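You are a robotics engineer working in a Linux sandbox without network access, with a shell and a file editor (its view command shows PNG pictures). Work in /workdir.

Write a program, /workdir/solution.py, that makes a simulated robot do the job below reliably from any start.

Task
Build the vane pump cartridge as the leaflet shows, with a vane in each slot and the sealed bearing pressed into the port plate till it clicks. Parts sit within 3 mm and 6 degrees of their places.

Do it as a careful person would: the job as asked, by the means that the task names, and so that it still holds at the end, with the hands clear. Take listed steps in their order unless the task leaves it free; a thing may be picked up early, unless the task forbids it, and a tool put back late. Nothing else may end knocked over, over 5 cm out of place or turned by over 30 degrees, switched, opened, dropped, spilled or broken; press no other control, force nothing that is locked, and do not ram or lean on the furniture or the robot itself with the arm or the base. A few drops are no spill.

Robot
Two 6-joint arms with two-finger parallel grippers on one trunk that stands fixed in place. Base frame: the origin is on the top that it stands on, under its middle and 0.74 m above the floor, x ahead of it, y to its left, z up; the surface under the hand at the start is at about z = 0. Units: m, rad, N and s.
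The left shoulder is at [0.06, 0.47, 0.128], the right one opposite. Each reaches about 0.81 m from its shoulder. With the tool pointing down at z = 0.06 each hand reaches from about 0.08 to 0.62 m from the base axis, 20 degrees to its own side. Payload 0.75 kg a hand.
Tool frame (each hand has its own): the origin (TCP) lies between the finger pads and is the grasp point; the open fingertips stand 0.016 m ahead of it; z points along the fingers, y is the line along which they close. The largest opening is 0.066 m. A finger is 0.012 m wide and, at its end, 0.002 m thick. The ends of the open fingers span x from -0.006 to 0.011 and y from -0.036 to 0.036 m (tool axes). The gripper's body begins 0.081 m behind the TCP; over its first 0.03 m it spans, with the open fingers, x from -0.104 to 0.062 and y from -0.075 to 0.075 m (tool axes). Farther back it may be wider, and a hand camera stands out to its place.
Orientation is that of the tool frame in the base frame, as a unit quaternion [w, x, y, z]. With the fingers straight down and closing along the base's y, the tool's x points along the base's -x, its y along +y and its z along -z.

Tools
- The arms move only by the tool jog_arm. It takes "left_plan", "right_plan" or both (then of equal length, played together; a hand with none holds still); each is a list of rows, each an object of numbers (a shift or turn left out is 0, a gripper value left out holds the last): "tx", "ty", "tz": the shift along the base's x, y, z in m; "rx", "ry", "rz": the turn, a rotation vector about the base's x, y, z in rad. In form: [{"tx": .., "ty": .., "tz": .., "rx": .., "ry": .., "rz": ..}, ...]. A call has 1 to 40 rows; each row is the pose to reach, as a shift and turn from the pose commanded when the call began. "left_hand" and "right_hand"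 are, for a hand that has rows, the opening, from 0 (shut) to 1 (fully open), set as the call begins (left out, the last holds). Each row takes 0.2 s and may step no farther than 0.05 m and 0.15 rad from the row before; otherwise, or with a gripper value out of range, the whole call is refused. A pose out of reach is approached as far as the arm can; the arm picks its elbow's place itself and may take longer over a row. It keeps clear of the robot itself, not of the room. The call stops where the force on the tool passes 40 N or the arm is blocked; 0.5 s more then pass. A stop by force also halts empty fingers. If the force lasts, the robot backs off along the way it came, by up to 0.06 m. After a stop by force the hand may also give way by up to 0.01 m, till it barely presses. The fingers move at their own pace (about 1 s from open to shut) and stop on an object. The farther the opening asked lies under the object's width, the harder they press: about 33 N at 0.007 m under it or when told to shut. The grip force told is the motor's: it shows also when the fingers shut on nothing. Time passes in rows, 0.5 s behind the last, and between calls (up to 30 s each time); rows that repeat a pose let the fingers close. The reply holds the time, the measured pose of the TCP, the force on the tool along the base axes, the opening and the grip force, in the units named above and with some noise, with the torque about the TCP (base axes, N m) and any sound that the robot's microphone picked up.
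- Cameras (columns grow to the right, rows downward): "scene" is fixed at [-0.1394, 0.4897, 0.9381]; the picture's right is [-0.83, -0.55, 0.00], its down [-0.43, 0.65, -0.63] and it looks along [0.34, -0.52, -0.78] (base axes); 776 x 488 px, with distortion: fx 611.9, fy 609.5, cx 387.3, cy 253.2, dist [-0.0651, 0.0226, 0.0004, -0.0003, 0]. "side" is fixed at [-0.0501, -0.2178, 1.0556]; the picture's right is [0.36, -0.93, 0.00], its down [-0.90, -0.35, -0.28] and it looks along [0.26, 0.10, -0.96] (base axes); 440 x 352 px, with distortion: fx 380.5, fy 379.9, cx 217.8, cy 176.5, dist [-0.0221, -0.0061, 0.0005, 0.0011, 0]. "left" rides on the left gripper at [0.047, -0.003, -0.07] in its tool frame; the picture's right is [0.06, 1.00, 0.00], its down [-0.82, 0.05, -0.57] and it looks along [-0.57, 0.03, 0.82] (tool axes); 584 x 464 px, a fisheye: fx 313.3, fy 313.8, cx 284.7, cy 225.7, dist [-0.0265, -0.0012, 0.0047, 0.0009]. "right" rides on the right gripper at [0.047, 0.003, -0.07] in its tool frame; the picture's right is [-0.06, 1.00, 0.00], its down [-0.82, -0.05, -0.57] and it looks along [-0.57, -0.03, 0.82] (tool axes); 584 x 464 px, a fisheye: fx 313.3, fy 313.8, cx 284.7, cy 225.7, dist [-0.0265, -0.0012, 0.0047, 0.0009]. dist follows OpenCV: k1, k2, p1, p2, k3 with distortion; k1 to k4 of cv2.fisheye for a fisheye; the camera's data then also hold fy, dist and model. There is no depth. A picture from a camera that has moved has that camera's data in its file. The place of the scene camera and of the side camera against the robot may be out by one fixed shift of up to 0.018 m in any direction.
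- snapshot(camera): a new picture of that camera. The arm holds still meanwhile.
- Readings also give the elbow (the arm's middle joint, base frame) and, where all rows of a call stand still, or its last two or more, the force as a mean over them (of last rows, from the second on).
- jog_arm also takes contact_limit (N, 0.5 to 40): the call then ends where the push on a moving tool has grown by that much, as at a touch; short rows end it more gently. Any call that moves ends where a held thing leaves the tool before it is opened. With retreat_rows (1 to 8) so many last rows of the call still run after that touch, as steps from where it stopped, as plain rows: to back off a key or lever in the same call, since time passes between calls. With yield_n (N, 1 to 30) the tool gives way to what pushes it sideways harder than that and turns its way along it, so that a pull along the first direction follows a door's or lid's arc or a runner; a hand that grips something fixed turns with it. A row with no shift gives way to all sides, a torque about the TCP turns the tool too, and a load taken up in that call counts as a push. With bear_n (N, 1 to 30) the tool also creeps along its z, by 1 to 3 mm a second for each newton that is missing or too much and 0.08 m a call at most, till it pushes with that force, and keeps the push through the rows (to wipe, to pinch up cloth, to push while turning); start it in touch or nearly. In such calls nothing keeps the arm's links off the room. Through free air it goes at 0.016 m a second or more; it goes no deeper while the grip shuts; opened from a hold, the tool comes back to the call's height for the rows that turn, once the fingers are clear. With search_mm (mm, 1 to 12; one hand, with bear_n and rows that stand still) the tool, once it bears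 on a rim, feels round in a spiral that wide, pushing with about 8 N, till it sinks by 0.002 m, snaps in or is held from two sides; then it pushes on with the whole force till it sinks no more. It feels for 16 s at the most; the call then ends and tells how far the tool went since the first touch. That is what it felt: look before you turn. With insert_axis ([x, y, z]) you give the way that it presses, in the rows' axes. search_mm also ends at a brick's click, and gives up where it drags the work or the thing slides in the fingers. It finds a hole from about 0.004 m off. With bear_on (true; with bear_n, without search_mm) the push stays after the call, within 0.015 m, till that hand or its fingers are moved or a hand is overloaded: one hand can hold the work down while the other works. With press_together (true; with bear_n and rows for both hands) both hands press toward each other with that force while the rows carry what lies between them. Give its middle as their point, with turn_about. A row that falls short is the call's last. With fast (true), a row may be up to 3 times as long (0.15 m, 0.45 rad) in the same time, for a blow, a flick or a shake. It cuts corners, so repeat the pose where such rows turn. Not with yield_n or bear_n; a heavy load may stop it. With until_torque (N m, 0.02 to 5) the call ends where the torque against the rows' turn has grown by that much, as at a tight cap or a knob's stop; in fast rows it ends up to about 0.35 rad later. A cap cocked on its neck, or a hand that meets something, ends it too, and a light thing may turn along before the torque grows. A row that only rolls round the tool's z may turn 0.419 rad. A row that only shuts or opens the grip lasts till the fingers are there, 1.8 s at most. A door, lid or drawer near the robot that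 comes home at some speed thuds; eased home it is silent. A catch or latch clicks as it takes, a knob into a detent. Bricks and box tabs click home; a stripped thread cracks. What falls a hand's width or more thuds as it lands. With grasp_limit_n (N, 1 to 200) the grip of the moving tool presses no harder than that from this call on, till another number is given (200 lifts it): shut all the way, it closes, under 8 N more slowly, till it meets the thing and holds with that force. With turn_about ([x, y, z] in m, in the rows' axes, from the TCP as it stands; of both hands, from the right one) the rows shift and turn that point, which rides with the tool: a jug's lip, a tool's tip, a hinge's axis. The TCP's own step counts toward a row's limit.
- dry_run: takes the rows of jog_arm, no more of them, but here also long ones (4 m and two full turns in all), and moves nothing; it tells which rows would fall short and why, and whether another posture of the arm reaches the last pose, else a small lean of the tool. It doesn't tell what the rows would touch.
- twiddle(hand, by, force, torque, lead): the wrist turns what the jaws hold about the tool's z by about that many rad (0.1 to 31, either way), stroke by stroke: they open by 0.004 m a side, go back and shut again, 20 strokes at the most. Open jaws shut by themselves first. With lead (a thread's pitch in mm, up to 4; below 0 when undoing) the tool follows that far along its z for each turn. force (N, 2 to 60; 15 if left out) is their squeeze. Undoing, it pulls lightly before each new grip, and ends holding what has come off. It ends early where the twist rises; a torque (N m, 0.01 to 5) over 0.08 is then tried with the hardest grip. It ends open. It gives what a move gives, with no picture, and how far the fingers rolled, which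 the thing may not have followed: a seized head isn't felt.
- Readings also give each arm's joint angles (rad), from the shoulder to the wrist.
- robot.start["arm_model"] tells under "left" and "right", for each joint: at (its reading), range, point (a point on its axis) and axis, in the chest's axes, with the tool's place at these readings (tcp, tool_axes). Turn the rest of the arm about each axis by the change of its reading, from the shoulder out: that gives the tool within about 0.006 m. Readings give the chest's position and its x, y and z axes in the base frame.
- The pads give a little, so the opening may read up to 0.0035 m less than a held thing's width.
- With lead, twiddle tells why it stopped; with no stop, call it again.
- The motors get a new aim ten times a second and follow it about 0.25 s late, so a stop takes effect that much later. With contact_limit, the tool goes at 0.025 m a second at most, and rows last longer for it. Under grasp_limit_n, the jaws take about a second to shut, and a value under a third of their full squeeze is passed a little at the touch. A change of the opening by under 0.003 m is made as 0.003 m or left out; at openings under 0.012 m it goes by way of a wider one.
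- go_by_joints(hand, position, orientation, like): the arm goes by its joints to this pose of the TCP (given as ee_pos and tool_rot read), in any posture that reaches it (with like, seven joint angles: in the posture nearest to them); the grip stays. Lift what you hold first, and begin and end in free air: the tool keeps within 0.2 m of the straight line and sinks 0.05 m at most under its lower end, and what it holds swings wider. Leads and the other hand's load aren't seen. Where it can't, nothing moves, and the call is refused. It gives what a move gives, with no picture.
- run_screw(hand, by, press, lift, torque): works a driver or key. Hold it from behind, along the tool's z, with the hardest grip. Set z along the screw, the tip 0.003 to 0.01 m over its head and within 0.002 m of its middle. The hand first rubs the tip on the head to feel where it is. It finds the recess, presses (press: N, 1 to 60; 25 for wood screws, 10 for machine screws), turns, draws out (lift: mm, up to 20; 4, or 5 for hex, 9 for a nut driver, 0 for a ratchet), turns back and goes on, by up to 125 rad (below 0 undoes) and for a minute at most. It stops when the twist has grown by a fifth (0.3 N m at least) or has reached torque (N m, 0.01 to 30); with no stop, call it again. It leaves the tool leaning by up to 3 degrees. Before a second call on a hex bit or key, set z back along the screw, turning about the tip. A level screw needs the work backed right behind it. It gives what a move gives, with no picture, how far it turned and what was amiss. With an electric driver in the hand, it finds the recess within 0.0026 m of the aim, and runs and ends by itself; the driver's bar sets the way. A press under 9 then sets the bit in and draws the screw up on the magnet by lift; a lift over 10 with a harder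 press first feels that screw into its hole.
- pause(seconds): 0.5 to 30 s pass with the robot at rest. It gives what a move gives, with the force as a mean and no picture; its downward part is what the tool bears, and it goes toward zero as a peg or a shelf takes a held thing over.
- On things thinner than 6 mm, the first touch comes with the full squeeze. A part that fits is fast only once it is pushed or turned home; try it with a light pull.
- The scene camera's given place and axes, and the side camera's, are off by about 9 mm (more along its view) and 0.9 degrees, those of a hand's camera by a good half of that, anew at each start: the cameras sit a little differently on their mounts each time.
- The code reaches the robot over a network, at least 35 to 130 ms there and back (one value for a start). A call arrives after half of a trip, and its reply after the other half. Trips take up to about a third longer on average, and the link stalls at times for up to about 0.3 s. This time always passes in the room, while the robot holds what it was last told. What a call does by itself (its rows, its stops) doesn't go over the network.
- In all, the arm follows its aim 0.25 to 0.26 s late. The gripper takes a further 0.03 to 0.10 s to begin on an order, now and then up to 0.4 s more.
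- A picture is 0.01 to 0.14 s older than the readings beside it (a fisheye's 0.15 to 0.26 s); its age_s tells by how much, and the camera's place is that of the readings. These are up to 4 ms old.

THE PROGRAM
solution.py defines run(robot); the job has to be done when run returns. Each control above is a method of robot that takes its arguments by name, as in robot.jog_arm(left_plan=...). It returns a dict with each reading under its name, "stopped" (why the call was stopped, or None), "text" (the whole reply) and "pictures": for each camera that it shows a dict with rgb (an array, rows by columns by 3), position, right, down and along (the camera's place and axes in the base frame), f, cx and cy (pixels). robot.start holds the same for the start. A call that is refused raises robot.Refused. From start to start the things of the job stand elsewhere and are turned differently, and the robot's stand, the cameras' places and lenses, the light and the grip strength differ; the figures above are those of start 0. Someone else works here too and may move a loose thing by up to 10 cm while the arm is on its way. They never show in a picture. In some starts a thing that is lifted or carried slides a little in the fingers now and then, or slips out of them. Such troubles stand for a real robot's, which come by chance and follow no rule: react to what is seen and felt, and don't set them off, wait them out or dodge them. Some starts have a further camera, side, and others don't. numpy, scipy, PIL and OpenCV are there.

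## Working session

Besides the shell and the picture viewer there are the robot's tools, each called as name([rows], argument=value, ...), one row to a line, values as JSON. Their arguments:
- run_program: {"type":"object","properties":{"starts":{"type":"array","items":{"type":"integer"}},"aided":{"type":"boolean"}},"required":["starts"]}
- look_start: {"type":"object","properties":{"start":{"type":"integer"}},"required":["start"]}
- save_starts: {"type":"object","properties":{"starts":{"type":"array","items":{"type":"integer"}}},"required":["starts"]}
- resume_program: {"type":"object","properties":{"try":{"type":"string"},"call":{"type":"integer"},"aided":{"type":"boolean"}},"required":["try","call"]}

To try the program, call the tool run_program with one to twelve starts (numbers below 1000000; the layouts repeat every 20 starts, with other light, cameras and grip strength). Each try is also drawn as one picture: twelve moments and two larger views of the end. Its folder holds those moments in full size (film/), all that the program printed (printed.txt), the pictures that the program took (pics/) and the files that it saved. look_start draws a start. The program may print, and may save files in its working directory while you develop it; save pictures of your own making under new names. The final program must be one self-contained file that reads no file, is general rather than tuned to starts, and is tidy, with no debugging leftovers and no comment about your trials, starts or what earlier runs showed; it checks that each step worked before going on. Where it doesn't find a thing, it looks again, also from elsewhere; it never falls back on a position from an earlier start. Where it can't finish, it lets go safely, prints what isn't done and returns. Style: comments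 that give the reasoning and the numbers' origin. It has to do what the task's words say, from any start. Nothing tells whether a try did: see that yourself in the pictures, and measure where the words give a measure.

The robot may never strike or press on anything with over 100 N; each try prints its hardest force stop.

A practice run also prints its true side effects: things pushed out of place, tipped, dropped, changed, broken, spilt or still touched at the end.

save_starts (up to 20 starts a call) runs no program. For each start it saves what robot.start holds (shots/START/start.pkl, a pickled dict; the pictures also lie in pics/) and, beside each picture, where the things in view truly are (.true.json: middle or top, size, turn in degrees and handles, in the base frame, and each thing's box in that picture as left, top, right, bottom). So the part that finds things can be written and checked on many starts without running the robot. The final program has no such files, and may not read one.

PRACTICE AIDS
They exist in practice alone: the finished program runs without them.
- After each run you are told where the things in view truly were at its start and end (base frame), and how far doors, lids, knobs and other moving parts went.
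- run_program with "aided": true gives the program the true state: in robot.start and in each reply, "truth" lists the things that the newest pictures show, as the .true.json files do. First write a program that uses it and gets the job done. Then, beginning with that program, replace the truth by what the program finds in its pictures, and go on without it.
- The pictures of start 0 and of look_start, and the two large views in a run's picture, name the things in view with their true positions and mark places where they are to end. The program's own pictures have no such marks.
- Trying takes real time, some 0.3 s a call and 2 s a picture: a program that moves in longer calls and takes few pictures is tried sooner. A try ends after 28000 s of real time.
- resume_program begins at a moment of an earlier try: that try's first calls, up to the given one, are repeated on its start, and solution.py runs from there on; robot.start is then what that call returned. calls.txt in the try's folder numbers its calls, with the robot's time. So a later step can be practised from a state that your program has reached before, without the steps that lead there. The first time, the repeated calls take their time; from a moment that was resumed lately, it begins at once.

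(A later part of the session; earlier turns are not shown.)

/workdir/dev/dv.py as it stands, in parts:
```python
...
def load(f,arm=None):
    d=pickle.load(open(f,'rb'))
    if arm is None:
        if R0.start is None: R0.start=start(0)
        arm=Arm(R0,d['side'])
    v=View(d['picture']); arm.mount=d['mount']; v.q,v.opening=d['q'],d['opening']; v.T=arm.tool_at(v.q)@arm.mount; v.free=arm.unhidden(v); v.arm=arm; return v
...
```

```bash
cd /workdir/runs; python3 - <<'E'
import glob,json,re,cv2,numpy as np
# 2003: the pictures round the slip; 2012: the first look round after the survey
def tile(fs):
    ims=[]
    for f in fs:
        im=cv2.resize(cv2.imread(f),None,fx=.4,fy=.4,interpolation=cv2.INTER_AREA); cv2.putText(im,f.split('/')[-1],(20,20),0,.45,(0,255,255),1); ims.append(im)
    return np.hstack(ims)
a=[f'067_start2003/pics/{k}_right.png' for k in (316,320,322,325,334)]
fs=sorted(glob.glob('069_start2012/pics/*t.png'))
js=[json.load(open(f[:-4]+'.json')) for f in fs]
hi=[i for i,j in enumerate(js) if j['position'][2]>.225 and i>30 and j['position'][1]<.02]
print([fs[i][-13:] for i in hi])
cv2.imwrite('/tmp/a.png',tile(a))
import pickle; pickle.dump(fs,open('/tmp/fs.pk','wb'))
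E
```

```text
['/206_left.png']
```

View /tmp/a.png

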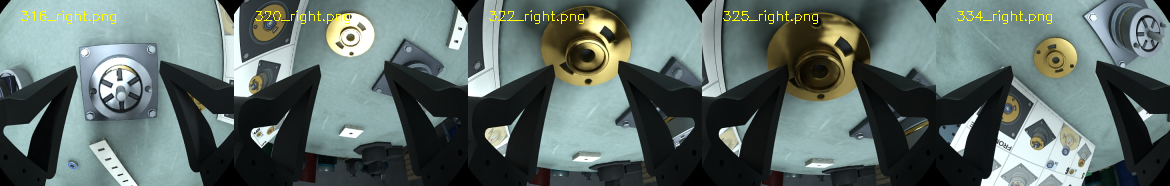

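```bash
cd /workdir/runs; python3 - <<'E'
import pickle,cv2,numpy as np
fs=pickle.load(open('/tmp/fs.pk','rb'))
i=fs.index('069_start2012/pics/206_left.png')
ims=[]
for f in fs[i-7:i+3]:
    im=cv2.resize(cv2.imread(f)[20:330,130:450],None,fx=.75,fy=.75,interpolation=cv2.INTER_AREA); cv2.putText(im,f.split('/')[-1],(10,20),0,.45,(0,255,255),1); ims.append(im)
cv2.imwrite('/tmp/a.png',np.vstack([np.hstack(ims[:5]),np.hstack(ims[5:])]))
E
```

```text
(no output)
```

View /tmp/a.png

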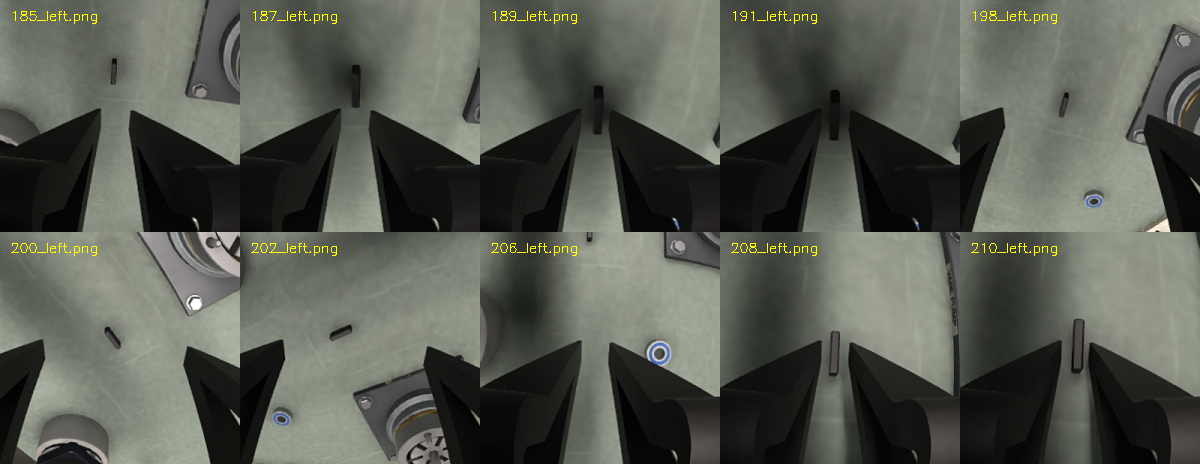

